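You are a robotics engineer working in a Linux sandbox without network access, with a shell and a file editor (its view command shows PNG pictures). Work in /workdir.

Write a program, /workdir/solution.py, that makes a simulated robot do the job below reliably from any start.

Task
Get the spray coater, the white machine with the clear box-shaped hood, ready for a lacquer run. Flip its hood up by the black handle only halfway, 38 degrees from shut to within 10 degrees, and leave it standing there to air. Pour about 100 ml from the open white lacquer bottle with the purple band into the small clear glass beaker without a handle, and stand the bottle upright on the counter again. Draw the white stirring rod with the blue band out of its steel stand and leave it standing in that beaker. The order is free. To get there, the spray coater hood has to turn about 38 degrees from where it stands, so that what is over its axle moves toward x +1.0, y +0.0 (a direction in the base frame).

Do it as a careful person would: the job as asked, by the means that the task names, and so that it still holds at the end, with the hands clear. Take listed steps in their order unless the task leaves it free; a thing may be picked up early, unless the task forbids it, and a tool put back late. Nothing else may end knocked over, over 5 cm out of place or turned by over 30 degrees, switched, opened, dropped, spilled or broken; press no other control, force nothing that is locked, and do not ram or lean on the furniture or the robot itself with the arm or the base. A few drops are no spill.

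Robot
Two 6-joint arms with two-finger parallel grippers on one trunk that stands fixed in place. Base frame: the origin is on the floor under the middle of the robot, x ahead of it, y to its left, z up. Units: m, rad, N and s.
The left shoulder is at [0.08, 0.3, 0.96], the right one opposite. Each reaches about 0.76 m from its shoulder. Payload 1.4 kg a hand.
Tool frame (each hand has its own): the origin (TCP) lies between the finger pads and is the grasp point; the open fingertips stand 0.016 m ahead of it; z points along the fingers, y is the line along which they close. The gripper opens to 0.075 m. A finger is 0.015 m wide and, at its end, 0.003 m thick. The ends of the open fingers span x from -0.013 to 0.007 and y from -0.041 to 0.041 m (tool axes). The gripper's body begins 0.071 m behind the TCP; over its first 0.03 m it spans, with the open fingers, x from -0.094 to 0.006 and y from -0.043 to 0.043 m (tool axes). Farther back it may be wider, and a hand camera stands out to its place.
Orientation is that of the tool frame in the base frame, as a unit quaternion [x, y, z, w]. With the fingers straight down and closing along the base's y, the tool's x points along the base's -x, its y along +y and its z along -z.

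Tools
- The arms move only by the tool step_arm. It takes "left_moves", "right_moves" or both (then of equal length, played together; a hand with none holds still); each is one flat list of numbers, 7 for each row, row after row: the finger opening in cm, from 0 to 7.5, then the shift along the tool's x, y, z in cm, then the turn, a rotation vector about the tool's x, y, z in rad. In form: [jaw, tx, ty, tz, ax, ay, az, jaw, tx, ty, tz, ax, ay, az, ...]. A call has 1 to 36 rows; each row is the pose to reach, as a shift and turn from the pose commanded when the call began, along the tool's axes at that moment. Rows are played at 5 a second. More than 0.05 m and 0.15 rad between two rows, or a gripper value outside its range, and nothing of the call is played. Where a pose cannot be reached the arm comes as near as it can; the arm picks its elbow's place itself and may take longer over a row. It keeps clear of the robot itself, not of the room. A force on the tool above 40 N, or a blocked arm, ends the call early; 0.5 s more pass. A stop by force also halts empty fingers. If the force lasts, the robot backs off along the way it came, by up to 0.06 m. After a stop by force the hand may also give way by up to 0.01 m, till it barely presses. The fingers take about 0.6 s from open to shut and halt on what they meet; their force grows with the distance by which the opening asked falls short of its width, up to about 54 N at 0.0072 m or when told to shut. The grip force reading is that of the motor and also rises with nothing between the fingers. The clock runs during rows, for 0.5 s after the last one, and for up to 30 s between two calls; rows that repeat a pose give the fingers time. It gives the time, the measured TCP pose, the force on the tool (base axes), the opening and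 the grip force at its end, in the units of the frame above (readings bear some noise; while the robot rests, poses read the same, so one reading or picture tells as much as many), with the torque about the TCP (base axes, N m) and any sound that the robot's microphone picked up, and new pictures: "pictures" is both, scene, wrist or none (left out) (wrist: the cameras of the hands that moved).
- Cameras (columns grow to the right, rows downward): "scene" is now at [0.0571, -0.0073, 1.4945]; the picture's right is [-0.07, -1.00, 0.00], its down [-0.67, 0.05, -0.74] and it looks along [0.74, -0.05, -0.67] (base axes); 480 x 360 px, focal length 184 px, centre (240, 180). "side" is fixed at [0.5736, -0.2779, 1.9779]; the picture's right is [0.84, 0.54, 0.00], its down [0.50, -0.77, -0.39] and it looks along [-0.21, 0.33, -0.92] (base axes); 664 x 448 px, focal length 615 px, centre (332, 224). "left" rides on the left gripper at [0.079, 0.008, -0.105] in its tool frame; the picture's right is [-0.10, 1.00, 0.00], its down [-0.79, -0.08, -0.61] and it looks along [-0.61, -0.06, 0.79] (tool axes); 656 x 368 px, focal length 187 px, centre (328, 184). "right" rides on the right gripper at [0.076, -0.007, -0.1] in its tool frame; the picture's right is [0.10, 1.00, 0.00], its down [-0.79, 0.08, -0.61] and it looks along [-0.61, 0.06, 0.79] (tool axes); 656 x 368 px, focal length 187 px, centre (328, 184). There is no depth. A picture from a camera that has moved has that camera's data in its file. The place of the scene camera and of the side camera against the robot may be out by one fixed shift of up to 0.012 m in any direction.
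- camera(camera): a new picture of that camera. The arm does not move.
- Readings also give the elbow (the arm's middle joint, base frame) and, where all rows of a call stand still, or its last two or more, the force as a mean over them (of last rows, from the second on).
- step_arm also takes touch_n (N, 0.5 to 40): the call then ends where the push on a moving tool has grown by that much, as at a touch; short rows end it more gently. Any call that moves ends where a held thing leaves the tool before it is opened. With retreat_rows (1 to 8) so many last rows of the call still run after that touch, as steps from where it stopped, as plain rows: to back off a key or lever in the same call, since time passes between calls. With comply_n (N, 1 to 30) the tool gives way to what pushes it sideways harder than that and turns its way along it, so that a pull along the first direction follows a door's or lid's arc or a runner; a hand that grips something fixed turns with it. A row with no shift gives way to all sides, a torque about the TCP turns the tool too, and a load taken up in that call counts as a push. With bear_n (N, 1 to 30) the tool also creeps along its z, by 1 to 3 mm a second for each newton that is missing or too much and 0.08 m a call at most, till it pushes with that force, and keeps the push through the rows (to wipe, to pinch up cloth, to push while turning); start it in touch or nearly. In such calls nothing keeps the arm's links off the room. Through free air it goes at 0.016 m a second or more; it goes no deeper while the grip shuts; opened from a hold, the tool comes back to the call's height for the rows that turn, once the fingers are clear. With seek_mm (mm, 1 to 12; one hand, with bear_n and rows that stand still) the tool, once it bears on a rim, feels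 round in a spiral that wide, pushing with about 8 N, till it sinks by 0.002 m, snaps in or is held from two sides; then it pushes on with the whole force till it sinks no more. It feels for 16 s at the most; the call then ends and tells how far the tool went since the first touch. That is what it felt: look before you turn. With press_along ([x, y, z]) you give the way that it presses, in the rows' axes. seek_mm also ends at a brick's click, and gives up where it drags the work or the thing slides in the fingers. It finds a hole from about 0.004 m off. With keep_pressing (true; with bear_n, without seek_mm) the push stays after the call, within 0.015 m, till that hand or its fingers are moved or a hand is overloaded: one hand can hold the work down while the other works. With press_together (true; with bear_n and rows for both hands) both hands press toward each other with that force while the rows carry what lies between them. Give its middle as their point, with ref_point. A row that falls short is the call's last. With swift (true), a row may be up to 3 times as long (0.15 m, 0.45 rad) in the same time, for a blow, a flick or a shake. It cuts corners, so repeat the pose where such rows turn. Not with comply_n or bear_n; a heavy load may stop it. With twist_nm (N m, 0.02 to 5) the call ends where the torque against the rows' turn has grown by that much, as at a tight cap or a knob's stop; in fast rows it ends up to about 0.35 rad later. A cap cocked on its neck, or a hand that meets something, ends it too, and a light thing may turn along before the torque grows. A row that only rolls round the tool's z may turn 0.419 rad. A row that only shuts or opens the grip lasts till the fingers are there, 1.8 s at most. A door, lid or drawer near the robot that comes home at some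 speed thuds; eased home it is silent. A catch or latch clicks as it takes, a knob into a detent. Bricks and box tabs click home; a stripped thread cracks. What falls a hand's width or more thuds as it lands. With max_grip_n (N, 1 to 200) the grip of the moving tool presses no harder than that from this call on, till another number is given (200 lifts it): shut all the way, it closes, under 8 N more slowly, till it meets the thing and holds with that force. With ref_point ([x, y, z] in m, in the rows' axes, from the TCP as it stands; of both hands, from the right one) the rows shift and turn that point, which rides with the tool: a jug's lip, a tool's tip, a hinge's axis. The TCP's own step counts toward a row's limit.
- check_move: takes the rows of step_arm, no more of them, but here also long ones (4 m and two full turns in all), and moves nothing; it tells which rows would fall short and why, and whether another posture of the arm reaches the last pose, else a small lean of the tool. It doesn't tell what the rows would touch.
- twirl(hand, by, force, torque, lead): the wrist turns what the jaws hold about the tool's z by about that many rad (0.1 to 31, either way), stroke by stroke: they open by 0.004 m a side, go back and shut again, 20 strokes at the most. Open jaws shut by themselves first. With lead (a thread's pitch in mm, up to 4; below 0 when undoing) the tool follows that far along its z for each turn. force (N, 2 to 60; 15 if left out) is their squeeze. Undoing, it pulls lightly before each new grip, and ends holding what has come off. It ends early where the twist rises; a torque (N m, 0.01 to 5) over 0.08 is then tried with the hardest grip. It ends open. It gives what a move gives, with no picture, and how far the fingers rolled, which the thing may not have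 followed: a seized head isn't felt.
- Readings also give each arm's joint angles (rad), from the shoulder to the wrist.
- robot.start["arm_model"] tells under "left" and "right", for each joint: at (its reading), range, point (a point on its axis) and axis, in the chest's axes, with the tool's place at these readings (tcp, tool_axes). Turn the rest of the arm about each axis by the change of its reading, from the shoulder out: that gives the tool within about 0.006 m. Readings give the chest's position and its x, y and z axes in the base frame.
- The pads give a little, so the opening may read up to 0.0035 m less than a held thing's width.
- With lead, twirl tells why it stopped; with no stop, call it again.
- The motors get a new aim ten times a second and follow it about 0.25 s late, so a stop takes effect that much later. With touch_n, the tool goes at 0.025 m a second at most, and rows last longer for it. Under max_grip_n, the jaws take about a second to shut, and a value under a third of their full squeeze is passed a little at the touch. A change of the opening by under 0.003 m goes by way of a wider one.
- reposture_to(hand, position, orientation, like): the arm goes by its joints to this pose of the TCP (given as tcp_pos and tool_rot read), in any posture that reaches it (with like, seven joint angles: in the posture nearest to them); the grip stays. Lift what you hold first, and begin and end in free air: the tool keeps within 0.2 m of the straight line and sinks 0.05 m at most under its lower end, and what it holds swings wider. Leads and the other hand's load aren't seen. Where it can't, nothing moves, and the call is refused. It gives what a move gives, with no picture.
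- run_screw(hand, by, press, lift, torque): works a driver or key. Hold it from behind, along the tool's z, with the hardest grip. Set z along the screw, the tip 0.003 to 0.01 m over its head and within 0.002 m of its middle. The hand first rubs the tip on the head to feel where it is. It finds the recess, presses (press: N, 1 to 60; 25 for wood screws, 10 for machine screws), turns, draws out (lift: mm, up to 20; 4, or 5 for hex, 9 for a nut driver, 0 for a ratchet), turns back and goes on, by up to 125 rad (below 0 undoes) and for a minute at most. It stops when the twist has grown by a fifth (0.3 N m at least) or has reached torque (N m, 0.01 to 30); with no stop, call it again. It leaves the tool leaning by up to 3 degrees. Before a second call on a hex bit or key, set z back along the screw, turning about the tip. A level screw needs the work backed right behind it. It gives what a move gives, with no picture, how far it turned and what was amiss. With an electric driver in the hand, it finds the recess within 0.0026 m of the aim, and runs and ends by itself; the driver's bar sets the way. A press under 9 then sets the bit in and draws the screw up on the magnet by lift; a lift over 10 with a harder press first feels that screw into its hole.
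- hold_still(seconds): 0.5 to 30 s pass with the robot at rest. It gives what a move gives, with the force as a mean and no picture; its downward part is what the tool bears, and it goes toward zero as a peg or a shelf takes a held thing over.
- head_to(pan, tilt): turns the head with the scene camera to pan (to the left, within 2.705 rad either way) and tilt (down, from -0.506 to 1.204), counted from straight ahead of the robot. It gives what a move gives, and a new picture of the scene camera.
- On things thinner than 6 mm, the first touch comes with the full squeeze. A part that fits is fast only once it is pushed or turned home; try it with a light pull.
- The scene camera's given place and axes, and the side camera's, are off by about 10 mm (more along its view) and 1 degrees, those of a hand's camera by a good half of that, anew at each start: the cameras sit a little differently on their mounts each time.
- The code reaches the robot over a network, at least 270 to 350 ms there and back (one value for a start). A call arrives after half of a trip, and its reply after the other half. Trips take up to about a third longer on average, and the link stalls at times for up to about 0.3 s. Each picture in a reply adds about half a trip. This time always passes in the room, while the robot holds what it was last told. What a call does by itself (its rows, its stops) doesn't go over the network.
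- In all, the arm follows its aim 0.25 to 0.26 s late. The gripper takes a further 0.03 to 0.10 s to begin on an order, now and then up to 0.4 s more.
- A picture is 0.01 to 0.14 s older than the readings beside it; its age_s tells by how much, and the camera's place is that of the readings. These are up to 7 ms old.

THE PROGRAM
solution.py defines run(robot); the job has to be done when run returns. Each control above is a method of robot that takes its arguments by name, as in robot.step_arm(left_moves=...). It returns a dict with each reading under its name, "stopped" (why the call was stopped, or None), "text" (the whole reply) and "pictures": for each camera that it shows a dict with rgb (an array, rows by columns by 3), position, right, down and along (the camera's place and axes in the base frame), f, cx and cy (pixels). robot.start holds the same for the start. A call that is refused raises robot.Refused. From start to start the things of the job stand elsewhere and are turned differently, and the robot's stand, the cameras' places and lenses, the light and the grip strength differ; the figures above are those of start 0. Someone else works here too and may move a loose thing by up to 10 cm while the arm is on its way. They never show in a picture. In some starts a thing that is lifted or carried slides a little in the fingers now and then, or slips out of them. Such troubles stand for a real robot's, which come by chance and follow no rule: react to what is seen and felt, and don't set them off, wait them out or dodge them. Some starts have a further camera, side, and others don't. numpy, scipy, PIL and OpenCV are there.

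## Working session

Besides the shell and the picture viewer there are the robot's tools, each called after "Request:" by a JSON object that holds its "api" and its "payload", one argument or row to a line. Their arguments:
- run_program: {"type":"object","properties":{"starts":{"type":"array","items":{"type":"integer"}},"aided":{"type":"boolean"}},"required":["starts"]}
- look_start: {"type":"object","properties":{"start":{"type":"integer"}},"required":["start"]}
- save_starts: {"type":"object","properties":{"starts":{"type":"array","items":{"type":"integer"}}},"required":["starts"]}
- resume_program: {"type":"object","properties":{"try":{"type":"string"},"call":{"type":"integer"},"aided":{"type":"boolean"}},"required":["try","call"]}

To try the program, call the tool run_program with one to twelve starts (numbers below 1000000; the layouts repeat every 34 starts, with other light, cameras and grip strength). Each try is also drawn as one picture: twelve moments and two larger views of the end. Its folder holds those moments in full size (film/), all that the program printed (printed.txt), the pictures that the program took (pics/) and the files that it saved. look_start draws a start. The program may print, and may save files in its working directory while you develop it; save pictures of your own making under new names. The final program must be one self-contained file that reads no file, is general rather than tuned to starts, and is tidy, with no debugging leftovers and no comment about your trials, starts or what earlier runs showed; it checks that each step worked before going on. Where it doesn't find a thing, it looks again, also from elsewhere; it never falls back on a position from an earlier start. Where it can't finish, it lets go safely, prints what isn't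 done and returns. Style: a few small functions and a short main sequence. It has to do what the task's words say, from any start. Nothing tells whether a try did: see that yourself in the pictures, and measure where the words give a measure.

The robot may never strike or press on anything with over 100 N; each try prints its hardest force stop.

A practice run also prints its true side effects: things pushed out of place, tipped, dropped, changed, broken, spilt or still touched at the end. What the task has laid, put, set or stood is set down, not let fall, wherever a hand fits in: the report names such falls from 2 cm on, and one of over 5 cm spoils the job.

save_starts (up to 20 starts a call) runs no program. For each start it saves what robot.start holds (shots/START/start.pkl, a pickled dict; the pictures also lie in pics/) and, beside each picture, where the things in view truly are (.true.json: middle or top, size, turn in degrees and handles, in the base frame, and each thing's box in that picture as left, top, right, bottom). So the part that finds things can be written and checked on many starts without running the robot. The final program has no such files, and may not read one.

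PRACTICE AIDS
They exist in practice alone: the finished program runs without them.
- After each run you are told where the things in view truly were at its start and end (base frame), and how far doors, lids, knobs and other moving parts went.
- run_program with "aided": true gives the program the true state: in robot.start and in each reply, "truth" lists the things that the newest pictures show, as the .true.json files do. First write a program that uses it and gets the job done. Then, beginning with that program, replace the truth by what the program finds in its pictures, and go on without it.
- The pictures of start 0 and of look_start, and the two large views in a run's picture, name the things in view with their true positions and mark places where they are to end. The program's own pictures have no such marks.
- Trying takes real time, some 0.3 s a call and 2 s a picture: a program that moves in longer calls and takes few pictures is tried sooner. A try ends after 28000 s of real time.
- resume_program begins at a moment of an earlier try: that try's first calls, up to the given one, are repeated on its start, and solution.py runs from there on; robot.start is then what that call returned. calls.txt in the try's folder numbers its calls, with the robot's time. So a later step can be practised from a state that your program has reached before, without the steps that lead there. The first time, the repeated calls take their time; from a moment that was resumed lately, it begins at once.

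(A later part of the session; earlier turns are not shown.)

Request:
{"api": "run_program", "payload": {
  "starts": [46769,718298,742494,764514,166722,419204,148618,28218,832864,324931,960182,628677]
}}

```text
start 46769: the program ran to its end; ended at 235 s after 106 calls; force stops 0; side effects: none; picture: runs/035_start46769/film.png
truly, at the start (base frame, m): spray coater hood middle [0.727, 0.07, 1.112], turned to -0.0 degrees (shut 0.0, open 75.0); lacquer bottle middle [0.494, -0.149, 0.994], turned -52.0 degrees; lab beaker middle [0.44, -0.002, 0.947], turned 34.0 degrees; wash counter top [0.5, -0.1, 0.9], turned -90.0 degrees; stirring rod middle [0.445, 0.269, 1.008], turned -180.0 degrees; stirring rod stand middle [0.445, 0.269, 0.937], turned -180.0 degrees; lid middle [0.52, -0.26, 0.908], turned -180.0 degrees; spray coater power switch middle [0.603, 0.202, 0.946], turned to -7.0 degrees (shut -7.0, open 7.0); spray coater stop button middle [0.604, 0.104, 0.946], slid to -0.0 (shut 0.0, open 0.003); potting mould middle [0.5, 0.577, 0.925], turned -90.0 degrees; wash cupboard second door middle [0.41, 0.365, 0.493], turned to 0.0 degrees (shut 0.0, open 95.0); wash cupboard third door middle [0.41, -0.125, 0.493], turned to 0.0 degrees (shut 0.0, open 95.0)
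truly, at the end (base frame, m): spray coater hood middle [0.73, 0.07, 1.233], turned to 38.3 degrees (shut 0.0, open 75.0); lacquer bottle middle [0.493, -0.15, 0.994], turned -49.0 degrees; lab beaker middle [0.439, -0.002, 0.947], turned 34.0 degrees; wash counter top [0.5, -0.1, 0.9], turned -90.0 degrees; stirring rod middle [0.417, 0.007, 0.992], turned 151.0 degrees; stirring rod stand middle [0.445, 0.27, 0.937], turned -180.0 degrees; potting mould middle [0.5, 0.577, 0.925], turned -90.0 degrees; lid middle [0.52, -0.26, 0.908], turned -180.0 degrees; circuit board middle [0.5, -0.7, 0.908], turned -180.0 degrees; measuring jug middle [0.5, 0.736, 0.972], turned -90.0 degrees; vacuum chamber pump switch middle [0.633, 0.552, 0.943], turned to -7.0 degrees (shut -7.0, open 7.0); spray coater power switch middle [0.603, 0.202, 0.946], turned to -7.0 degrees (shut -7.0, open 7.0)
truly, parts that move: spray coater hood turns from 0 (shut) to 75 (open) degrees: -0 at the start, -0 to 38.3 on the way, 38.3 at the end; spray coater power switch turns from -7 (shut) to 7 (open) degrees: -7 at the start, -7 to -7 on the way, -7 at the end; spray coater stop button slides from 0 (shut) to 3 (open) mm: -0 at the start, -0 to -0 on the way, -0 at the end; wash cupboard second door turns from 0 (shut) to 95 (open) degrees: 0 at the start, 0 to 0 on the way, 0 at the end; wash cupboard third door turns from 0 (shut) to 95 (open) degrees: 0 at the start, 0 to 0 on the way, 0 at the end; vacuum chamber pump switch turns from -7 (shut) to 7 (open) degrees: -7 at the start, -7 to -7 on the way, -7 at the end; spray coater nozzle slides from 0 (shut) to 140 (open) mm: 0 at the start, 0 to 0 on the way, 0 at the end; vacuum chamber vent valve turns from 0 (shut) to 90 (open)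 degrees: 0 at the start, 0 to 0 on the way, 0 at the end

start 718298: the program ran to its end; ended at 267 s after 161 calls; force stops 0; side effects: none; picture: runs/035_start718298/film.png
truly, at the start (base frame, m): spray coater hood middle [0.727, 0.02, 1.112], turned to -0.0 degrees (shut 0.0, open 75.0); lacquer bottle middle [0.478, -0.16, 0.994], turned 118.0 degrees; lab beaker middle [0.561, 0.133, 0.947], turned 159.0 degrees; wash counter top [0.5, -0.15, 0.9], turned -90.0 degrees; stirring rod middle [0.445, 0.205, 1.008], turned -180.0 degrees; stirring rod stand middle [0.445, 0.205, 0.937], turned -180.0 degrees; lid middle [0.52, -0.31, 0.908], turned -180.0 degrees; potting mould middle [0.5, 0.513, 0.925], turned -90.0 degrees; spray coater power switch middle [0.603, 0.152, 0.946], turned to -7.0 degrees (shut -7.0, open 7.0); spray coater start button middle [0.604, 0.104, 0.946], slid to -0.0 (shut 0.0, open 0.003); spray coater stop button middle [0.604, 0.054, 0.946], slid to -0.0 (shut 0.0, open 0.003); vacuum chamber pump switch middle [0.633, 0.502, 0.943], turned to -7.0 degrees (shut -7.0, open 7.0); wash cupboard second door middle [0.41, 0.315, 0.493], turned to 0.0 degrees (shut 0.0, open 95.0); vacuum chamber power switch middle [0.633, 0.546, 0.943], turned to -7.0 degrees (shut -7.0, open 7.0); wash cupboard third door middle [0.41, -0.175, 0.493], turned to 0.0 degrees (shut 0.0, open 95.0); measuring jug middle [0.5, 0.673, 0.972], turned -90.0 degrees
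truly, at the end (base frame, m): spray coater hood middle [0.731, 0.02, 1.235], turned to 38.9 degrees (shut 0.0, open 75.0); lacquer bottle middle [0.478, -0.158, 0.994], turned 118.0 degrees; lab beaker middle [0.561, 0.133, 0.947], turned 159.0 degrees; stirring rod middle [0.534, 0.132, 0.991], turned -168.0 degrees; potting mould middle [0.5, 0.513, 0.925], turned -90.0 degrees; stirring rod stand middle [0.445, 0.205, 0.937], turned 180.0 degrees; lid middle [0.52, -0.31, 0.908], turned -180.0 degrees; measuring jug middle [0.5, 0.673, 0.972], turned -90.0 degrees; vacuum chamber pump switch middle [0.633, 0.502, 0.943], turned to -7.0 degrees (shut -7.0, open 7.0); vacuum chamber power switch middle [0.633, 0.546, 0.943], turned to -7.0 degrees (shut -7.0, open 7.0)
truly, parts that move: spray coater hood turns from 0 (shut) to 75 (open) degrees: -0 at the start, -0 to 38.9 on the way, 38.9 at the end; spray coater power switch turns from -7 (shut) to 7 (open) degrees: -7 at the start, -7 to -7 on the way, -7 at the end; spray coater start button slides from 0 (shut) to 3 (open) mm: -0 at the start, -0 to -0 on the way, -0 at the end; spray coater stop button slides from 0 (shut) to 3 (open) mm: -0 at the start, -0 to -0 on the way, -0 at the end; vacuum chamber pump switch turns from -7 (shut) to 7 (open) degrees: -7 at the start, -7 to -7 on the way, -7 at the end; wash cupboard second door turns from 0 (shut) to 95 (open) degrees: 0 at the start, 0 to 0 on the way, 0 at the end; vacuum chamber power switch turns from -7 (shut) to 7 (open) degrees: -7 at the start, -7 to -7 on the way, -7 at the end; wash cupboard third door turns from 0 (shut) to 95 (open) degrees: 0 at the start, 0 to 0 on the way, 0 at the end

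start 742494: the program ran to its end; ended at 239 s after 109 calls; force stops 0; side effects: none; picture: runs/035_start742494/film.png
truly, at the start (base frame, m): spray coater hood middle [0.727, -0.03, 1.112], turned to -0.0 degrees (shut 0.0, open 75.0); lacquer bottle middle [0.5, -0.213, 0.994], turned -44.0 degrees; lab beaker middle [0.436, 0.045, 0.947], turned 22.0 degrees; wash counter top [0.5, -0.2, 0.9], turned -90.0 degrees; stirring rod middle [0.445, 0.173, 1.008], turned -180.0 degrees; stirring rod stand middle [0.445, 0.173, 0.937], turned -180.0 degrees; lid middle [0.52, -0.36, 0.908], turned -180.0 degrees; potting mould middle [0.5, 0.481, 0.925], turned -90.0 degrees; spray coater power switch middle [0.603, 0.102, 0.946], turned to -7.0 degrees (shut -7.0, open 7.0); vacuum chamber pump switch middle [0.633, 0.452, 0.943], turned to -7.0 degrees (shut -7.0, open 7.0); vacuum chamber power switch middle [0.633, 0.496, 0.943], turned to -7.0 degrees (shut -7.0, open 7.0); spray coater start button middle [0.604, 0.054, 0.946], slid to -0.0 (shut 0.0, open 0.003); measuring jug middle [0.5, 0.641, 0.972], turned -90.0 degrees; wash cupboard second door middle [0.41, 0.265, 0.493], turned to 0.0 degrees (shut 0.0, open 95.0); wash cupboard third door middle [0.41, -0.225, 0.493], turned to 0.0 degrees (shut 0.0, open 95.0); spray coater stop button middle [0.604, 0.004, 0.946], slid to -0.0 (shut 0.0, open 0.003)
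truly, at the end (base frame, m): spray coater hood middle [0.728, -0.03, 1.228], turned to 36.6 degrees (shut 0.0, open 75.0); lacquer bottle middle [0.498, -0.214, 0.994], turned -46.0 degrees; lab beaker middle [0.436, 0.045, 0.947], turned 22.0 degrees; wash counter top [0.5, -0.2, 0.9], turned -90.0 degrees; stirring rod middle [0.413, 0.051, 0.991], turned -152.0 degrees; potting mould middle [0.5, 0.481, 0.925], turned -90.0 degrees; lid middle [0.52, -0.36, 0.908], turned -180.0 degrees; stirring rod stand middle [0.445, 0.173, 0.937], turned 180.0 degrees; measuring jug middle [0.5, 0.641, 0.972], turned -90.0 degrees; vacuum chamber pump switch middle [0.633, 0.452, 0.943], turned to -7.0 degrees (shut -7.0, open 7.0); vacuum chamber power switch middle [0.633, 0.496, 0.943], turned to -7.0 degrees (shut -7.0, open 7.0)
truly, parts that move: spray coater hood turns from 0 (shut) to 75 (open) degrees: -0 at the start, -0 to 36.7 on the way, 36.6 at the end; spray coater power switch turns from -7 (shut) to 7 (open) degrees: -7 at the start, -7 to -7 on the way, -7 at the end; vacuum chamber pump switch turns from -7 (shut) to 7 (open) degrees: -7 at the start, -7 to -7 on the way, -7 at the end; vacuum chamber power switch turns from -7 (shut) to 7 (open) degrees: -7 at the start, -7 to -7 on the way, -7 at the end; spray coater start button slides from 0 (shut) to 3 (open) mm: -0 at the start, -0 to -0 on the way, -0 at the end; wash cupboard second door turns from 0 (shut) to 95 (open) degrees: 0 at the start, 0 to 0 on the way, 0 at the end; wash cupboard third door turns from 0 (shut) to 95 (open) degrees: 0 at the start, 0 to 0 on the way, 0 at the end; spray coater stop button slides from 0 (shut) to 3 (open) mm: -0 at the start, -0 to -0 on the way, -0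 at the end

start 764514: the program ran to its end; ended at 253 s after 123 calls; force stops 0; side effects: none; picture: runs/035_start764514/film.png
truly, at the start (base frame, m): spray coater hood middle [0.727, 0.07, 1.112], turned to -0.0 degrees (shut 0.0, open 75.0); lacquer bottle middle [0.55, -0.129, 0.994], turned -93.0 degrees; lab beaker middle [0.479, 0.015, 0.947], turned -176.0 degrees; wash counter top [0.5, -0.1, 0.9], turned -90.0 degrees; stirring rod middle [0.448, 0.268, 1.008], turned 180.0 degrees; stirring rod stand middle [0.445, 0.266, 0.937], turned -180.0 degrees; lid middle [0.52, -0.26, 0.908], turned -180.0 degrees; spray coater power switch middle [0.603, 0.202, 0.946], turned to -7.0 degrees (shut -7.0, open 7.0); spray coater stop button middle [0.604, 0.104, 0.946], slid to -0.0 (shut 0.0, open 0.003); potting mould middle [0.5, 0.574, 0.925], turned -90.0 degrees; wash cupboard second door middle [0.41, 0.365, 0.493], turned to 0.0 degrees (shut 0.0, open 95.0); ultraviolet curing box power switch middle [0.713, -0.311, 1.048], turned to -7.0 degrees (shut -7.0, open 7.0); wash cupboard third door middle [0.41, -0.125, 0.493], turned to 0.0 degrees (shut 0.0, open 95.0); circuit board middle [0.5, -0.7, 0.908], turned -180.0 degrees
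truly, at the end (base frame, m): spray coater hood middle [0.732, 0.07, 1.239], turned to 40.3 degrees (shut 0.0, open 75.0); lacquer bottle middle [0.517, -0.13, 0.994], turned -93.0 degrees; lab beaker middle [0.479, 0.015, 0.947], turned -176.0 degrees; wash counter top [0.5, -0.1, 0.9], turned -90.0 degrees; stirring rod middle [0.453, 0.022, 0.992], turned 175.0 degrees; stirring rod stand middle [0.445, 0.266, 0.937], turned -180.0 degrees; potting mould middle [0.5, 0.574, 0.925], turned -90.0 degrees; lid middle [0.52, -0.26, 0.908], turned -180.0 degrees; spray coater power switch middle [0.603, 0.202, 0.946], turned to -7.0 degrees (shut -7.0, open 7.0); circuit board middle [0.5, -0.7, 0.908], turned -180.0 degrees; vacuum chamber pump switch middle [0.633, 0.552, 0.943], turned to -7.0 degrees (shut -7.0, open 7.0)
truly, parts that move: spray coater hood turns from 0 (shut) to 75 (open) degrees: -0 at the start, -0 to 40.4 on the way, 40.3 at the end; spray coater power switch turns from -7 (shut) to 7 (open) degrees: -7 at the start, -7 to -7 on the way, -7 at the end; spray coater stop button slides from 0 (shut) to 3 (open) mm: -0 at the start, -0 to -0 on the way, -0 at the end; wash cupboard second door turns from 0 (shut) to 95 (open) degrees: 0 at the start, 0 to 0 on the way, 0 at the end; ultraviolet curing box power switch turns from -7 (shut) to 7 (open) degrees: -7 at the start, -7 to -7 on the way, -7 at the end; wash cupboard third door turns from 0 (shut) to 95 (open) degrees: 0 at the start, 0 to 0 on the way, 0 at the end; vacuum chamber pump switch turns from -7 (shut) to 7 (open) degrees: -7 at the start, -7 to -7 on the way, -7 at the end; vacuum chamber power switch turns from -7 (shut) to 7 (open) degrees: -7 at the start, -7 to -7 on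 the way, -7 at the end

start 166722: the program ran to its end; ended at 256 s after 125 calls; force stops 0; side effects: none; picture: runs/035_start166722/film.png
truly, at the start (base frame, m): spray coater hood middle [0.727, 0.07, 1.112], turned to -0.0 degrees (shut 0.0, open 75.0); lacquer bottle middle [0.591, -0.146, 0.994], turned -13.0 degrees; lab beaker middle [0.416, 0.083, 0.947], turned 88.0 degrees; wash counter top [0.5, -0.1, 0.9], turned -90.0 degrees; stirring rod middle [0.445, 0.283, 1.008], turned -180.0 degrees; stirring rod stand middle [0.445, 0.283, 0.937], turned -180.0 degrees; lid middle [0.52, -0.26, 0.908], turned -180.0 degrees; spray coater power switch middle [0.603, 0.202, 0.946], turned to -7.0 degrees (shut -7.0, open 7.0); spray coater start button middle [0.604, 0.154, 0.946], slid to -0.0 (shut 0.0, open 0.003); spray coater stop button middle [0.604, 0.104, 0.946], slid to -0.0 (shut 0.0, open 0.003); potting mould middle [0.5, 0.591, 0.925], turned -90.0 degrees; wash cupboard second door middle [0.41, 0.365, 0.493], turned to 0.0 degrees (shut 0.0, open 95.0); ultraviolet curing box power switch middle [0.713, -0.311, 1.048], turned to -7.0 degrees (shut -7.0, open 7.0); wash cupboard third door middle [0.41, -0.125, 0.493], turned to 0.0 degrees (shut 0.0, open 95.0); circuit board middle [0.5, -0.7, 0.908], turned -180.0 degrees
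truly, at the end (base frame, m): spray coater hood middle [0.728, 0.07, 1.228], turned to 36.5 degrees (shut 0.0, open 75.0); lacquer bottle middle [0.592, -0.145, 0.994], turned -17.0 degrees; lab beaker middle [0.416, 0.083, 0.947], turned 88.0 degrees; wash counter top [0.5, -0.1, 0.9], turned -90.0 degrees; stirring rod middle [0.392, 0.091, 0.992], turned 162.0 degrees; stirring rod stand middle [0.445, 0.283, 0.937], turned 180.0 degrees; potting mould middle [0.5, 0.591, 0.925], turned -90.0 degrees; lid middle [0.52, -0.26, 0.908], turned -180.0 degrees; circuit board middle [0.5, -0.7, 0.908], turned -180.0 degrees; vacuum chamber pump switch middle [0.633, 0.552, 0.943], turned to -7.0 degrees (shut -7.0, open 7.0); spray coater power switch middle [0.603, 0.202, 0.946], turned to -7.0 degrees (shut -7.0, open 7.0); measuring jug middle [0.5, 0.751, 0.972], turned -90.0 degrees; vacuum chamber power switch middle [0.633, 0.596, 0.943], turned to -7.0 degrees (shut -7.0, open 7.0)
truly, parts that move: spray coater hood turns from 0 (shut) to 75 (open) degrees: -0 at the start, -0 to 36.6 on the way, 36.5 at the end; spray coater power switch turns from -7 (shut) to 7 (open) degrees: -7 at the start, -7 to -7 on the way, -7 at the end; spray coater start button slides from 0 (shut) to 3 (open) mm: -0 at the start, -0 to -0 on the way, -0 at the end; spray coater stop button slides from 0 (shut) to 3 (open) mm: -0 at the start, -0 to -0 on the way, -0 at the end; wash cupboard second door turns from 0 (shut) to 95 (open) degrees: 0 at the start, 0 to 0 on the way, 0 at the end; ultraviolet curing box power switch turns from -7 (shut) to 7 (open) degrees: -7 at the start, -7 to -7 on the way, -7 at the end; wash cupboard third door turns from 0 (shut) to 95 (open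) degrees: 0 at the start, 0 to 0 on the way, 0 at the end; vacuum chamber pump switch turns from -7 (shut) to 7 (open) degrees: -7 at the start, -7 to -7 on the way, -7 at the end

start 419204: the program ran to its end; ended at 258 s after 126 calls; force stops 0; side effects: none; picture: runs/035_start419204/film.png
truly, at the start (base frame, m): spray coater hood middle [0.727, 0.07, 1.112], turned to -0.0 degrees (shut 0.0, open 75.0); lacquer bottle middle [0.588, -0.191, 0.994], turned 175.0 degrees; lab beaker middle [0.514, -0.091, 0.947], turned -176.0 degrees; wash counter top [0.5, -0.1, 0.9], turned -90.0 degrees; stirring rod middle [0.445, 0.161, 1.008], turned -180.0 degrees; stirring rod stand middle [0.445, 0.161, 0.937], turned -180.0 degrees; lid middle [0.52, -0.26, 0.908], turned -180.0 degrees; potting mould middle [0.5, 0.469, 0.925], turned -90.0 degrees; spray coater power switch middle [0.603, 0.202, 0.946], turned to -7.0 degrees (shut -7.0, open 7.0); spray coater stop button middle [0.604, 0.104, 0.946], slid to -0.0 (shut 0.0, open 0.003); measuring jug middle [0.5, 0.629, 0.972], turned -90.0 degrees; wash cupboard second door middle [0.41, 0.365, 0.493], turned to 0.0 degrees (shut 0.0, open 95.0); vacuum chamber pump switch middle [0.633, 0.552, 0.943], turned to -7.0 degrees (shut -7.0, open 7.0); ultraviolet curing box power switch middle [0.713, -0.311, 1.048], turned to -7.0 degrees (shut -7.0, open 7.0); wash cupboard third door middle [0.41, -0.125, 0.493], turned to 0.0 degrees (shut 0.0, open 95.0); vacuum chamber power switch middle [0.633, 0.596, 0.943], turned to -7.0 degrees (shut -7.0, open 7.0)
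truly, at the end (base frame, m): spray coater hood middle [0.729, 0.07, 1.232], turned to 37.9 degrees (shut 0.0, open 75.0); lacquer bottle middle [0.583, -0.191, 0.994], turned -177.0 degrees; lab beaker middle [0.514, -0.091, 0.947], turned -176.0 degrees; wash counter top [0.5, -0.1, 0.9], turned -90.0 degrees; stirring rod middle [0.487, -0.088, 0.992], turned -176.0 degrees; potting mould middle [0.5, 0.469, 0.925], turned -90.0 degrees; lid middle [0.52, -0.26, 0.908], turned -180.0 degrees; stirring rod stand middle [0.445, 0.161, 0.937], turned 180.0 degrees; measuring jug middle [0.5, 0.629, 0.972], turned -90.0 degrees; circuit board middle [0.5, -0.7, 0.908], turned -180.0 degrees; spray coater power switch middle [0.603, 0.202, 0.946], turned to -7.0 degrees (shut -7.0, open 7.0)
truly, parts that move: spray coater hood turns from 0 (shut) to 75 (open) degrees: -0 at the start, -0 to 38.2 on the way, 37.9 at the end; spray coater power switch turns from -7 (shut) to 7 (open) degrees: -7 at the start, -7 to -7 on the way, -7 at the end; spray coater stop button slides from 0 (shut) to 3 (open) mm: -0 at the start, -0 to -0 on the way, -0 at the end; wash cupboard second door turns from 0 (shut) to 95 (open) degrees: 0 at the start, 0 to 0 on the way, 0 at the end; vacuum chamber pump switch turns from -7 (shut) to 7 (open) degrees: -7 at the start, -7 to -7 on the way, -7 at the end; ultraviolet curing box power switch turns from -7 (shut) to 7 (open) degrees: -7 at the start, -7 to -7 on the way, -7 at the end; wash cupboard third door turns from 0 (shut) to 95 (open) degrees: 0 at the start, 0 to 0 on the way, 0 at the end; vacuum chamber power switch turns from -7 (shut) to 7 (open) degrees: -7 at the start, -7 to -7 on the way, -7 at the end

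start 148618: the program ran to its end; ended at 249 s after 114 calls; force stops 0; side effects: none; picture: runs/035_start148618/film.png
truly, at the start (base frame, m): spray coater hood middle [0.727, 0.07, 1.112], turned to -0.0 degrees (shut 0.0, open 75.0); lacquer bottle middle [0.541, -0.137, 0.994], turned -10.0 degrees; lab beaker middle [0.556, 0.02, 0.947], turned 93.0 degrees; wash counter top [0.5, -0.1, 0.9], turned -90.0 degrees; stirring rod middle [0.445, 0.151, 1.008], turned -180.0 degrees; stirring rod stand middle [0.445, 0.151, 0.937], turned -180.0 degrees; lid middle [0.52, -0.26, 0.908], turned -180.0 degrees; potting mould middle [0.5, 0.459, 0.925], turned -90.0 degrees; spray coater power switch middle [0.603, 0.202, 0.946], turned to -7.0 degrees (shut -7.0, open 7.0); measuring jug middle [0.5, 0.619, 0.972], turned -90.0 degrees; wash cupboard second door middle [0.41, 0.365, 0.493], turned to 0.0 degrees (shut 0.0, open 95.0); vacuum chamber pump switch middle [0.633, 0.552, 0.943], turned to -7.0 degrees (shut -7.0, open 7.0); ultraviolet curing box power switch middle [0.713, -0.311, 1.048], turned to -7.0 degrees (shut -7.0, open 7.0); wash cupboard third door middle [0.41, -0.125, 0.493], turned to 0.0 degrees (shut 0.0, open 95.0); vacuum chamber power switch middle [0.633, 0.596, 0.943], turned to -7.0 degrees (shut -7.0, open 7.0); circuit board middle [0.5, -0.7, 0.908], turned -180.0 degrees
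truly, at the end (base frame, m): spray coater hood middle [0.73, 0.07, 1.234], turned to 38.5 degrees (shut 0.0, open 75.0); lacquer bottle middle [0.542, -0.139, 0.994], turned -5.0 degrees; lab beaker middle [0.556, 0.02, 0.947], turned 92.0 degrees; wash counter top [0.5, -0.1, 0.9], turned -90.0 degrees; stirring rod middle [0.532, 0.026, 0.992], turned -160.0 degrees; potting mould middle [0.5, 0.459, 0.925], turned -90.0 degrees; measuring jug middle [0.5, 0.619, 0.972], turned -90.0 degrees; lid middle [0.52, -0.26, 0.908], turned -180.0 degrees; stirring rod stand middle [0.445, 0.151, 0.937], turned 180.0 degrees; circuit board middle [0.5, -0.7, 0.908], turned -180.0 degrees; spray coater power switch middle [0.603, 0.202, 0.946], turned to -7.0 degrees (shut -7.0, open 7.0); vacuum chamber pump switch middle [0.633, 0.552, 0.943], turned to -7.0 degrees (shut -7.0, open 7.0)
truly, parts that move: spray coater hood turns from 0 (shut) to 75 (open) degrees: -0 at the start, -0 to 38.6 on the way, 38.5 at the end; spray coater power switch turns from -7 (shut) to 7 (open) degrees: -7 at the start, -7 to -7 on the way, -7 at the end; wash cupboard second door turns from 0 (shut) to 95 (open) degrees: 0 at the start, 0 to 0 on the way, 0 at the end; vacuum chamber pump switch turns from -7 (shut) to 7 (open) degrees: -7 at the start, -7 to -7 on the way, -7 at the end; ultraviolet curing box power switch turns from -7 (shut) to 7 (open) degrees: -7 at the start, -7 to -7 on the way, -7 at the end; wash cupboard third door turns from 0 (shut) to 95 (open) degrees: 0 at the start, 0 to 0 on the way, 0 at the end; vacuum chamber power switch turns from -7 (shut) to 7 (open) degrees: -7 at the start, -7 to -7 on the way, -7 at the end; spray coater nozzle slides from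 0 (shut) to 140 (open) mm: 0 at the start, 0 to 0 on the way, 0 at the end

start 28218: the program ran to its end; ended at 256 s after 127 calls; force stops 0; side effects: none; picture: runs/035_start28218/film.png
truly, at the start (base frame, m): spray coater hood middle [0.727, 0.07, 1.112], turned to -0.0 degrees (shut 0.0, open 75.0); lacquer bottle middle [0.538, -0.18, 0.994], turned -66.0 degrees; lab beaker middle [0.538, 0.141, 0.947], turned 180.0 degrees; wash counter top [0.5, -0.1, 0.9], turned -90.0 degrees; stirring rod middle [0.445, 0.173, 1.008], turned -180.0 degrees; stirring rod stand middle [0.445, 0.173, 0.937], turned -180.0 degrees; lid middle [0.52, -0.26, 0.908], turned -180.0 degrees; potting mould middle [0.5, 0.481, 0.925], turned -90.0 degrees; spray coater power switch middle [0.603, 0.202, 0.946], turned to -7.0 degrees (shut -7.0, open 7.0); spray coater start button middle [0.604, 0.154, 0.946], slid to -0.0 (shut 0.0, open 0.003); measuring jug middle [0.5, 0.64, 0.972], turned -90.0 degrees; wash cupboard second door middle [0.41, 0.365, 0.493], turned to 0.0 degrees (shut 0.0, open 95.0); vacuum chamber pump switch middle [0.633, 0.552, 0.943], turned to -7.0 degrees (shut -7.0, open 7.0); wash cupboard third door middle [0.41, -0.125, 0.493], turned to 0.0 degrees (shut 0.0, open 95.0); vacuum chamber power switch middle [0.633, 0.596, 0.943], turned to -7.0 degrees (shut -7.0, open 7.0); circuit board middle [0.5, -0.7, 0.908], turned -180.0 degrees
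truly, at the end (base frame, m): spray coater hood middle [0.727, 0.07, 1.225], turned to 35.5 degrees (shut 0.0, open 75.0); lacquer bottle middle [0.539, -0.183, 0.994], turned -66.0 degrees; lab beaker middle [0.538, 0.141, 0.947], turned 180.0 degrees; wash counter top [0.5, -0.1, 0.9], turned -90.0 degrees; stirring rod middle [0.511, 0.139, 0.991], turned -162.0 degrees; potting mould middle [0.5, 0.481, 0.925], turned -90.0 degrees; stirring rod stand middle [0.445, 0.173, 0.937], turned 180.0 degrees; measuring jug middle [0.5, 0.64, 0.972], turned -90.0 degrees; lid middle [0.52, -0.26, 0.908], turned -180.0 degrees; circuit board middle [0.5, -0.7, 0.908], turned -180.0 degrees; vacuum chamber pump switch middle [0.633, 0.552, 0.943], turned to -7.0 degrees (shut -7.0, open 7.0); spray coater power switch middle [0.603, 0.202, 0.946], turned to -7.0 degrees (shut -7.0, open 7.0)
truly, parts that move: spray coater hood turns from 0 (shut) to 75 (open) degrees: -0 at the start, -0 to 35.6 on the way, 35.5 at the end; spray coater power switch turns from -7 (shut) to 7 (open) degrees: -7 at the start, -7 to -7 on the way, -7 at the end; spray coater start button slides from 0 (shut) to 3 (open) mm: -0 at the start, -0 to -0 on the way, -0 at the end; wash cupboard second door turns from 0 (shut) to 95 (open) degrees: 0 at the start, 0 to 0 on the way, 0 at the end; vacuum chamber pump switch turns from -7 (shut) to 7 (open) degrees: -7 at the start, -7 to -7 on the way, -7 at the end; wash cupboard third door turns from 0 (shut) to 95 (open) degrees: 0 at the start, 0 to 0 on the way, 0 at the end; vacuum chamber power switch turns from -7 (shut) to 7 (open) degrees: -7 at the start, -7 to -7 on the way, -7 at the end; spray coater nozzle slides from 0 (shut)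 to 140 (open) mm: 0 at the start, 0 to 0 on the way, 0 at the end

start 832864: the program ran to its end; ended at 244 s after 112 calls; force stops 0; side effects: none; picture: runs/035_start832864/film.png
truly, at the start (base frame, m): spray coater hood middle [0.727, 0.07, 1.112], turned to -0.0 degrees (shut 0.0, open 75.0); lacquer bottle middle [0.433, -0.146, 0.994], turned -60.0 degrees; lab beaker middle [0.476, 0.059, 0.947], turned -90.0 degrees; wash counter top [0.5, -0.1, 0.9], turned -90.0 degrees; stirring rod middle [0.445, 0.174, 1.008], turned -180.0 degrees; stirring rod stand middle [0.445, 0.174, 0.937], turned -180.0 degrees; lid middle [0.52, -0.26, 0.908], turned -180.0 degrees; potting mould middle [0.5, 0.482, 0.925], turned -90.0 degrees; spray coater power switch middle [0.603, 0.202, 0.946], turned to -7.0 degrees (shut -7.0, open 7.0); spray coater start button middle [0.604, 0.154, 0.946], slid to -0.0 (shut 0.0, open 0.003); spray coater stop button middle [0.604, 0.104, 0.946], slid to -0.0 (shut 0.0, open 0.003); measuring jug middle [0.5, 0.642, 0.972], turned -90.0 degrees; wash cupboard second door middle [0.41, 0.365, 0.493], turned to 0.0 degrees (shut 0.0, open 95.0); vacuum chamber pump switch middle [0.633, 0.552, 0.943], turned to -7.0 degrees (shut -7.0, open 7.0); ultraviolet curing box power switch middle [0.713, -0.311, 1.048], turned to -7.0 degrees (shut -7.0, open 7.0); wash cupboard third door middle [0.41, -0.125, 0.493], turned to 0.0 degrees (shut 0.0, open 95.0)
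truly, at the end (base frame, m): spray coater hood middle [0.727, 0.07, 1.225], turned to 35.8 degrees (shut 0.0, open 75.0); lacquer bottle middle [0.432, -0.148, 0.994], turned -61.0 degrees; lab beaker middle [0.476, 0.059, 0.947], turned -90.0 degrees; wash counter top [0.5, -0.1, 0.9], turned -90.0 degrees; stirring rod middle [0.451, 0.058, 0.991], turned -144.0 degrees; potting mould middle [0.5, 0.482, 0.925], turned -90.0 degrees; measuring jug middle [0.5, 0.642, 0.972], turned -90.0 degrees; lid middle [0.52, -0.26, 0.908], turned -180.0 degrees; stirring rod stand middle [0.445, 0.174, 0.937], turned 180.0 degrees; vacuum chamber pump switch middle [0.633, 0.552, 0.943], turned to -7.0 degrees (shut -7.0, open 7.0); circuit board middle [0.5, -0.7, 0.908], turned -180.0 degrees; spray coater power switch middle [0.603, 0.202, 0.946], turned to -7.0 degrees (shut -7.0, open 7.0); vacuum chamber power switch middle [0.633, 0.596, 0.943], turned to -7.0 degrees (shut -7.0, open 7.0); spray coater start button middle [0.604, 0.154, 0.946], slid to -0.0 (shut 0.0, open 0.003)
truly, parts that move: spray coater hood turns from 0 (shut) to 75 (open) degrees: -0 at the start, -0 to 35.8 on the way, 35.8 at the end; spray coater power switch turns from -7 (shut) to 7 (open) degrees: -7 at the start, -7 to -7 on the way, -7 at the end; spray coater start button slides from 0 (shut) to 3 (open) mm: -0 at the start, -0 to -0 on the way, -0 at the end; spray coater stop button slides from 0 (shut) to 3 (open) mm: -0 at the start, -0 to -0 on the way, -0 at the end; wash cupboard second door turns from 0 (shut) to 95 (open) degrees: 0 at the start, 0 to 0 on the way, 0 at the end; vacuum chamber pump switch turns from -7 (shut) to 7 (open) degrees: -7 at the start, -7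 to -7 on the way, -7 at the end; ultraviolet curing box power switch turns from -7 (shut) to 7 (open) degrees: -7 at the start, -7 to -7 on the way, -7 at the end; wash cupboard third door turns from 0 (shut) to 95 (open) degrees: 0 at the start, 0 to 0 on the way, 0 at the end

start 324931: the program ran to its end; ended at 277 s after 141 calls; force stops 0; side effects: none; picture: runs/035_start324931/film.png
truly, at the start (base frame, m): spray coater hood middle [0.777, 0.12, 1.112], turned to -0.0 degrees (shut 0.0, open 75.0); lacquer bottle middle [0.602, -0.128, 0.994], turned 117.0 degrees; lab beaker middle [0.56, 0.039, 0.947], turned 42.0 degrees; wash counter top [0.55, -0.05, 0.9], turned -90.0 degrees; stirring rod middle [0.495, 0.329, 1.008], turned -180.0 degrees; lid middle [0.57, -0.21, 0.908], turned -180.0 degrees; stirring rod stand middle [0.495, 0.329, 0.937], turned -180.0 degrees; spray coater power switch middle [0.653, 0.252, 0.946], turned to -7.0 degrees (shut -7.0, open 7.0); spray coater stop button middle [0.654, 0.154, 0.946], slid to -0.0 (shut 0.0, open 0.003); circuit board middle [0.55, -0.65, 0.908], turned -180.0 degrees; ultraviolet curing box power switch middle [0.763, -0.261, 1.048], turned to -7.0 degrees (shut -7.0, open 7.0); ultraviolet curing box drawer middle [0.799, -0.37, 0.951], slid to 0.0 (shut 0.0, open 0.16); potting mould middle [0.55, 0.637, 0.925], turned -90.0 degrees; wash cupboard second door middle [0.46, 0.415, 0.493], turned to 0.0 degrees (shut 0.0, open 95.0)
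truly, at the end (base frame, m): spray coater hood middle [0.781, 0.12, 1.237], turned to 39.6 degrees (shut 0.0, open 75.0); lacquer bottle middle [0.595, -0.129, 0.994], turned 123.0 degrees; lab beaker middle [0.56, 0.039, 0.947], turned 41.0 degrees; wash counter top [0.55, -0.05, 0.9], turned -90.0 degrees; stirring rod middle [0.539, 0.052, 0.992], turned 150.0 degrees; stirring rod stand middle [0.496, 0.329, 0.937], turned 180.0 degrees; potting mould middle [0.55, 0.637, 0.925], turned -90.0 degrees; lid middle [0.57, -0.21, 0.908], turned -180.0 degrees; circuit board middle [0.55, -0.65, 0.908], turned -180.0 degrees
truly, parts that move: spray coater hood turns from 0 (shut) to 75 (open) degrees: -0 at the start, -0 to 39.7 on the way, 39.6 at the end; spray coater power switch turns from -7 (shut) to 7 (open) degrees: -7 at the start, -7 to -7 on the way, -7 at the end; spray coater stop button slides from 0 (shut) to 3 (open) mm: -0 at the start, -0 to -0 on the way, -0 at the end; ultraviolet curing box power switch turns from -7 (shut) to 7 (open) degrees: -7 at the start, -7 to -7 on the way, -7 at the end; ultraviolet curing box drawer slides from 0 (shut) to 160 (open) mm: 0 at the start, 0 to 0 on the way, 0 at the end; wash cupboard second door turns from 0 (shut) to 95 (open) degrees: 0 at the start, 0 to 0 on the way, 0 at the end; spray coater nozzle slides from 0 (shut) to 140 (open) mm: 0 at the start, 0 to 0 on the way, 0 at the end; vacuum chamber vent valve turns from 0 (shut) to 90 (open) degrees: 0 at the start, 0 to 0 on the way, 0 at the end

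start 960182: the program ran to its end; ended at 233 s after 109 calls; force stops 0; side effects: none; picture: runs/035_start960182/film.png
truly, at the start (base frame, m): spray coater hood middle [0.727, 0.07, 1.112], turned to -0.0 degrees (shut 0.0, open 75.0); lacquer bottle middle [0.447, -0.055, 0.994], turned 131.0 degrees; lab beaker middle [0.46, 0.116, 0.947], turned -111.0 degrees; wash counter top [0.5, -0.1, 0.9], turned -90.0 degrees; stirring rod middle [0.445, 0.259, 1.008], turned -180.0 degrees; stirring rod stand middle [0.445, 0.259, 0.937], turned -180.0 degrees; lid middle [0.52, -0.26, 0.908], turned -180.0 degrees; spray coater power switch middle [0.603, 0.202, 0.946], turned to -7.0 degrees (shut -7.0, open 7.0); potting mould middle [0.5, 0.567, 0.925], turned -90.0 degrees; spray coater start button middle [0.604, 0.154, 0.946], slid to -0.0 (shut 0.0, open 0.003); spray coater stop button middle [0.604, 0.104, 0.946], slid to -0.0 (shut 0.0, open 0.003); wash cupboard second door middle [0.41, 0.365, 0.493], turned to 0.0 degrees (shut 0.0, open 95.0); vacuum chamber pump switch middle [0.633, 0.552, 0.943], turned to -7.0 degrees (shut -7.0, open 7.0); ultraviolet curing box power switch middle [0.713, -0.311, 1.048], turned to -7.0 degrees (shut -7.0, open 7.0); wash cupboard third door middle [0.41, -0.125, 0.493], turned to 0.0 degrees (shut 0.0, open 95.0); vacuum chamber power switch middle [0.633, 0.596, 0.943], turned to -7.0 degrees (shut -7.0, open 7.0)
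truly, at the end (base frame, m): spray coater hood middle [0.731, 0.07, 1.235], turned to 39.0 degrees (shut 0.0, open 75.0); lacquer bottle middle [0.444, -0.056, 0.994], turned 130.0 degrees; lab beaker middle [0.46, 0.116, 0.947], turned -111.0 degrees; wash counter top [0.5, -0.1, 0.9], turned -90.0 degrees; stirring rod middle [0.434, 0.11, 0.991], turned -168.0 degrees; stirring rod stand middle [0.445, 0.259, 0.937], turned 180.0 degrees; potting mould middle [0.5, 0.567, 0.925], turned -90.0 degrees; lid middle [0.52, -0.26, 0.908], turned -180.0 degrees; spray coater power switch middle [0.603, 0.202, 0.946], turned to -7.0 degrees (shut -7.0, open 7.0); circuit board middle [0.5, -0.7, 0.908], turned -180.0 degrees; measuring jug middle [0.5, 0.727, 0.972], turned -90.0 degrees; vacuum chamber pump switch middle [0.633, 0.552, 0.943], turned to -7.0 degrees (shut -7.0, open 7.0); vacuum chamber power switch middle [0.633, 0.596, 0.943], turned to -7.0 degrees (shut -7.0, open 7.0)
truly, parts that move: spray coater hood turns from 0 (shut) to 75 (open) degrees: -0 at the start, -0 to 39 on the way, 39 at the end; spray coater power switch turns from -7 (shut) to 7 (open) degrees: -7 at the start, -7 to -7 on the way, -7 at the end; spray coater start button slides from 0 (shut) to 3 (open) mm: -0 at the start, -0 to -0 on the way, -0 at the end; spray coater stop button slides from 0 (shut) to 3 (open) mm: -0 at the start, -0 to -0 on the way, -0 at the end; wash cupboard second door turns from 0 (shut) to 95 (open) degrees: 0 at the start, 0 to 0 on the way, 0 at the end; vacuum chamber pump switch turns from -7 (shut) to 7 (open) degrees: -7 at the start, -7 to -7 on the way, -7 at the end; ultraviolet curing box power switch turns from -7 (shut) to 7 (open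) degrees: -7 at the start, -7 to -7 on the way, -7 at the end; wash cupboard third door turns from 0 (shut) to 95 (open) degrees: 0 at the start, 0 to 0 on the way, 0 at the end

start 628677: the program ran to its end; ended at 272 s after 151 calls; force stops 0; side effects: none; picture: runs/035_start628677/film.png
truly, at the start (base frame, m): spray coater hood middle [0.777, 0.12, 1.112], turned to -0.0 degrees (shut 0.0, open 75.0); lacquer bottle middle [0.49, -0.115, 0.994], turned -135.0 degrees; lab beaker middle [0.512, 0.027, 0.947], turned -16.0 degrees; wash counter top [0.55, -0.05, 0.9], turned -90.0 degrees; stirring rod middle [0.495, 0.299, 1.008], turned -180.0 degrees; stirring rod stand middle [0.495, 0.299, 0.937], turned -180.0 degrees; lid middle [0.57, -0.21, 0.908], turned -180.0 degrees; spray coater power switch middle [0.653, 0.252, 0.946], turned to -7.0 degrees (shut -7.0, open 7.0); spray coater start button middle [0.654, 0.204, 0.946], slid to -0.0 (shut 0.0, open 0.003); spray coater stop button middle [0.654, 0.154, 0.946], slid to -0.0 (shut 0.0, open 0.003); circuit board middle [0.55, -0.65, 0.908], turned -180.0 degrees; potting mould middle [0.55, 0.607, 0.925], turned -90.0 degrees; ultraviolet curing box power switch middle [0.763, -0.261, 1.048], turned to -7.0 degrees (shut -7.0, open 7.0); ultraviolet curing box drawer middle [0.799, -0.37, 0.951], slid to 0.0 (shut 0.0, open 0.16); wash cupboard second door middle [0.46, 0.415, 0.493], turned to 0.0 degrees (shut 0.0, open 95.0)
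truly, at the end (base frame, m): spray coater hood middle [0.78, 0.12, 1.232], turned to 38.1 degrees (shut 0.0, open 75.0); lacquer bottle middle [0.493, -0.114, 0.994], turned -134.0 degrees; lab beaker middle [0.512, 0.026, 0.947], turned -16.0 degrees; wash counter top [0.55, -0.05, 0.9], turned -90.0 degrees; stirring rod middle [0.488, 0.033, 0.99], turned 171.0 degrees; stirring rod stand middle [0.495, 0.299, 0.937], turned -180.0 degrees; potting mould middle [0.55, 0.607, 0.925], turned -90.0 degrees; lid middle [0.57, -0.21, 0.908], turned -180.0 degrees
truly, parts that move: spray coater hood turns from 0 (shut) to 75 (open) degrees: -0 at the start, -0 to 38.1 on the way, 38.1 at the end; spray coater power switch turns from -7 (shut) to 7 (open) degrees: -7 at the start, -7 to -7 on the way, -7 at the end; spray coater start button slides from 0 (shut) to 3 (open) mm: -0 at the start, -0 to -0 on the way, -0 at the end; spray coater stop button slides from 0 (shut) to 3 (open) mm: -0 at the start, -0 to -0 on the way, -0 at the end; ultraviolet curing box power switch turns from -7 (shut) to 7 (open) degrees: -7 at the start, -7 to -7 on the way, -7 at the end; ultraviolet curing box drawer slides from 0 (shut) to 160 (open) mm: 0 at the start, 0 to 0 on the way, 0 at the end; wash cupboard second door turns from 0 (shut) to 95 (open) degrees: 0 at the start, 0 to 0 on the way, 0 at the end; spray coater nozzle slides from 0 (shut) to 140 (open) mm: 0 at the start, 0 to 0 on the way, 0 at the end
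```

```bash
cd /workdir; cmp solution.py runs/035_start46769/solution.py && echo "same file as batch 035"; ls runs | tail -14; for d in runs/035_*; do echo "$d printed: $(wc -c < $d/printed.txt) pics: $(ls $d/pics | grep -c png)"; done; ls runs/035_start46769/pics | grep png | tr '\n' ' '; ls runs/035_start46769/film; tail -22 runs/035_start46769/calls.txt | tr '\n' ';'
```

```text
same file as batch 035
034_start32
034_start7
035_start148618
035_start166722
035_start28218
035_start324931
035_start419204
035_start46769
035_start628677
035_start718298
035_start742494
035_start764514
035_start832864
035_start960182
runs/035_start148618 printed: 0 pics: 43
runs/035_start166722 printed: 0 pics: 46
runs/035_start28218 printed: 0 pics: 42
runs/035_start324931 printed: 0 pics: 46
runs/035_start419204 printed: 0 pics: 46
runs/035_start46769 printed: 0 pics: 43
runs/035_start628677 printed: 0 pics: 46
runs/035_start718298 printed: 0 pics: 45
runs/035_start742494 printed: 0 pics: 44
runs/035_start764514 printed: 0 pics: 48
runs/035_start832864 printed: 0 pics: 46
runs/035_start960182 printed: 0 pics: 43
000_left.png 000_right.png 000_scene.png 000_side.png 003_scene.png 007_scene.png 008_scene.png 011_left.png 013_left.png 027_scene.png 028_scene.png 031_right.png 034_right.png 041_right.png 049_right.png 052_right.png 054_right.png 056_right.png 059_right.png 061_right.png 064_right.png 066_right.png 068_right.png 071_right.png 072_right.png 073_right.png 076_right.png 077_right.png 078_right.png 080_right.png 081_right.png 083_right.png 084_right.png 086_right.png 087_right.png 095_right.png 104_scene.png 105_scene.png 107_left.png 109_left.png 118_left.png 130_left.png 132_scene.png 00_0s.png
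01_12s.png
02_29s.png
03_55s.png
04_70s.png
05_86s.png
06_106s.png
07_126s.png
08_149s.png
09_181s.png
10_214s.png
11_235s.png
85 186.2 s step_arm;86 190.1 s step_arm;87 191.1 s step_arm;88 195.3 s step_arm;89 197.2 s step_arm;90 198.6 s step_arm;91 200.2 s step_arm;92 202.0 s step_arm;93 207.2 s step_arm;94 208.2 s step_arm;95 214.1 s step_arm;96 215.1 s step_arm;97 216.9 s step_arm;98 218.8 s step_arm;99 220.2 s step_arm;100 221.2 s step_arm;101 222.8 s step_arm;102 225.7 s step_arm;103 227.0 s step_arm;104 228.0 s step_arm;105 233.5 s step_arm;106 234.8 s head_to;
```

```bash
cd /workdir; ls runs | grep '^035'; ls runs/035_start46769/pics | tail -20; cat dev/lib.py; md5sum solution.py; wc -l solution.py
```

```text
035_start148618
035_start166722
035_start28218
035_start324931
035_start419204
035_start46769
035_start628677
035_start718298
035_start742494
035_start764514
035_start832864
035_start960182
086_right.json
086_right.png
087_right.json
087_right.png
095_right.json
095_right.png
104_scene.json
104_scene.png
105_scene.json
105_scene.png
107_left.json
107_left.png
109_left.json
109_left.png
118_left.json
118_left.png
130_left.json
130_left.png
132_scene.json
132_scene.png
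exec(open('/workdir/solution.py').read())
from mont import *
import glob
def mk(o):
    v=View.__new__(View); v.rgb,v.p,v.R,v.f,v.centre,v.channels=o['rgb'],o['p'],o['R'],o['f'],o['centre'],{}; return v
def dots(im,v,st,S,col):
    for q in v.project(st)[0]: cv2.circle(im,tuple(((q+.5)*S).round().astype(int).tolist()),1,col,-1)
def crop2(o,S=2):
    v=mk(o); im=up(v.rgb,S); P=o['place'][None]; lv=lacquer_level(v,o['place'])
    for st,col in [(around(v,P,lv,0.0325,(1,3),16),(0,255,0)),(around(v,P,0.001,0.0335,(-1,1),16),(255,0,0))]+[(s,(255,255,0)) for s in outline(v,P,(.005,.065),.0343,8)]: dots(im,v,st,S,col)
    c=((v.project(o['place']+0.015*Z))*S).astype(int); im=cv2.copyMakeBorder(im,300,300,300,300,0)
    im=np.ascontiguousarray(im[c[1]+300-140:c[1]+300+140,c[0]+300-160:c[0]+300+160][::-1,::-1])
    cv2.putText(im,'%d: %.1f %s'%(o['i'],1000*lv,(1000*o['place']).round()),(4,14),0,0.5,(255,255,0),1); return im
d2f103ddf47e3fb823adeaa0d4e215e6  solution.py
1048 solution.py
```

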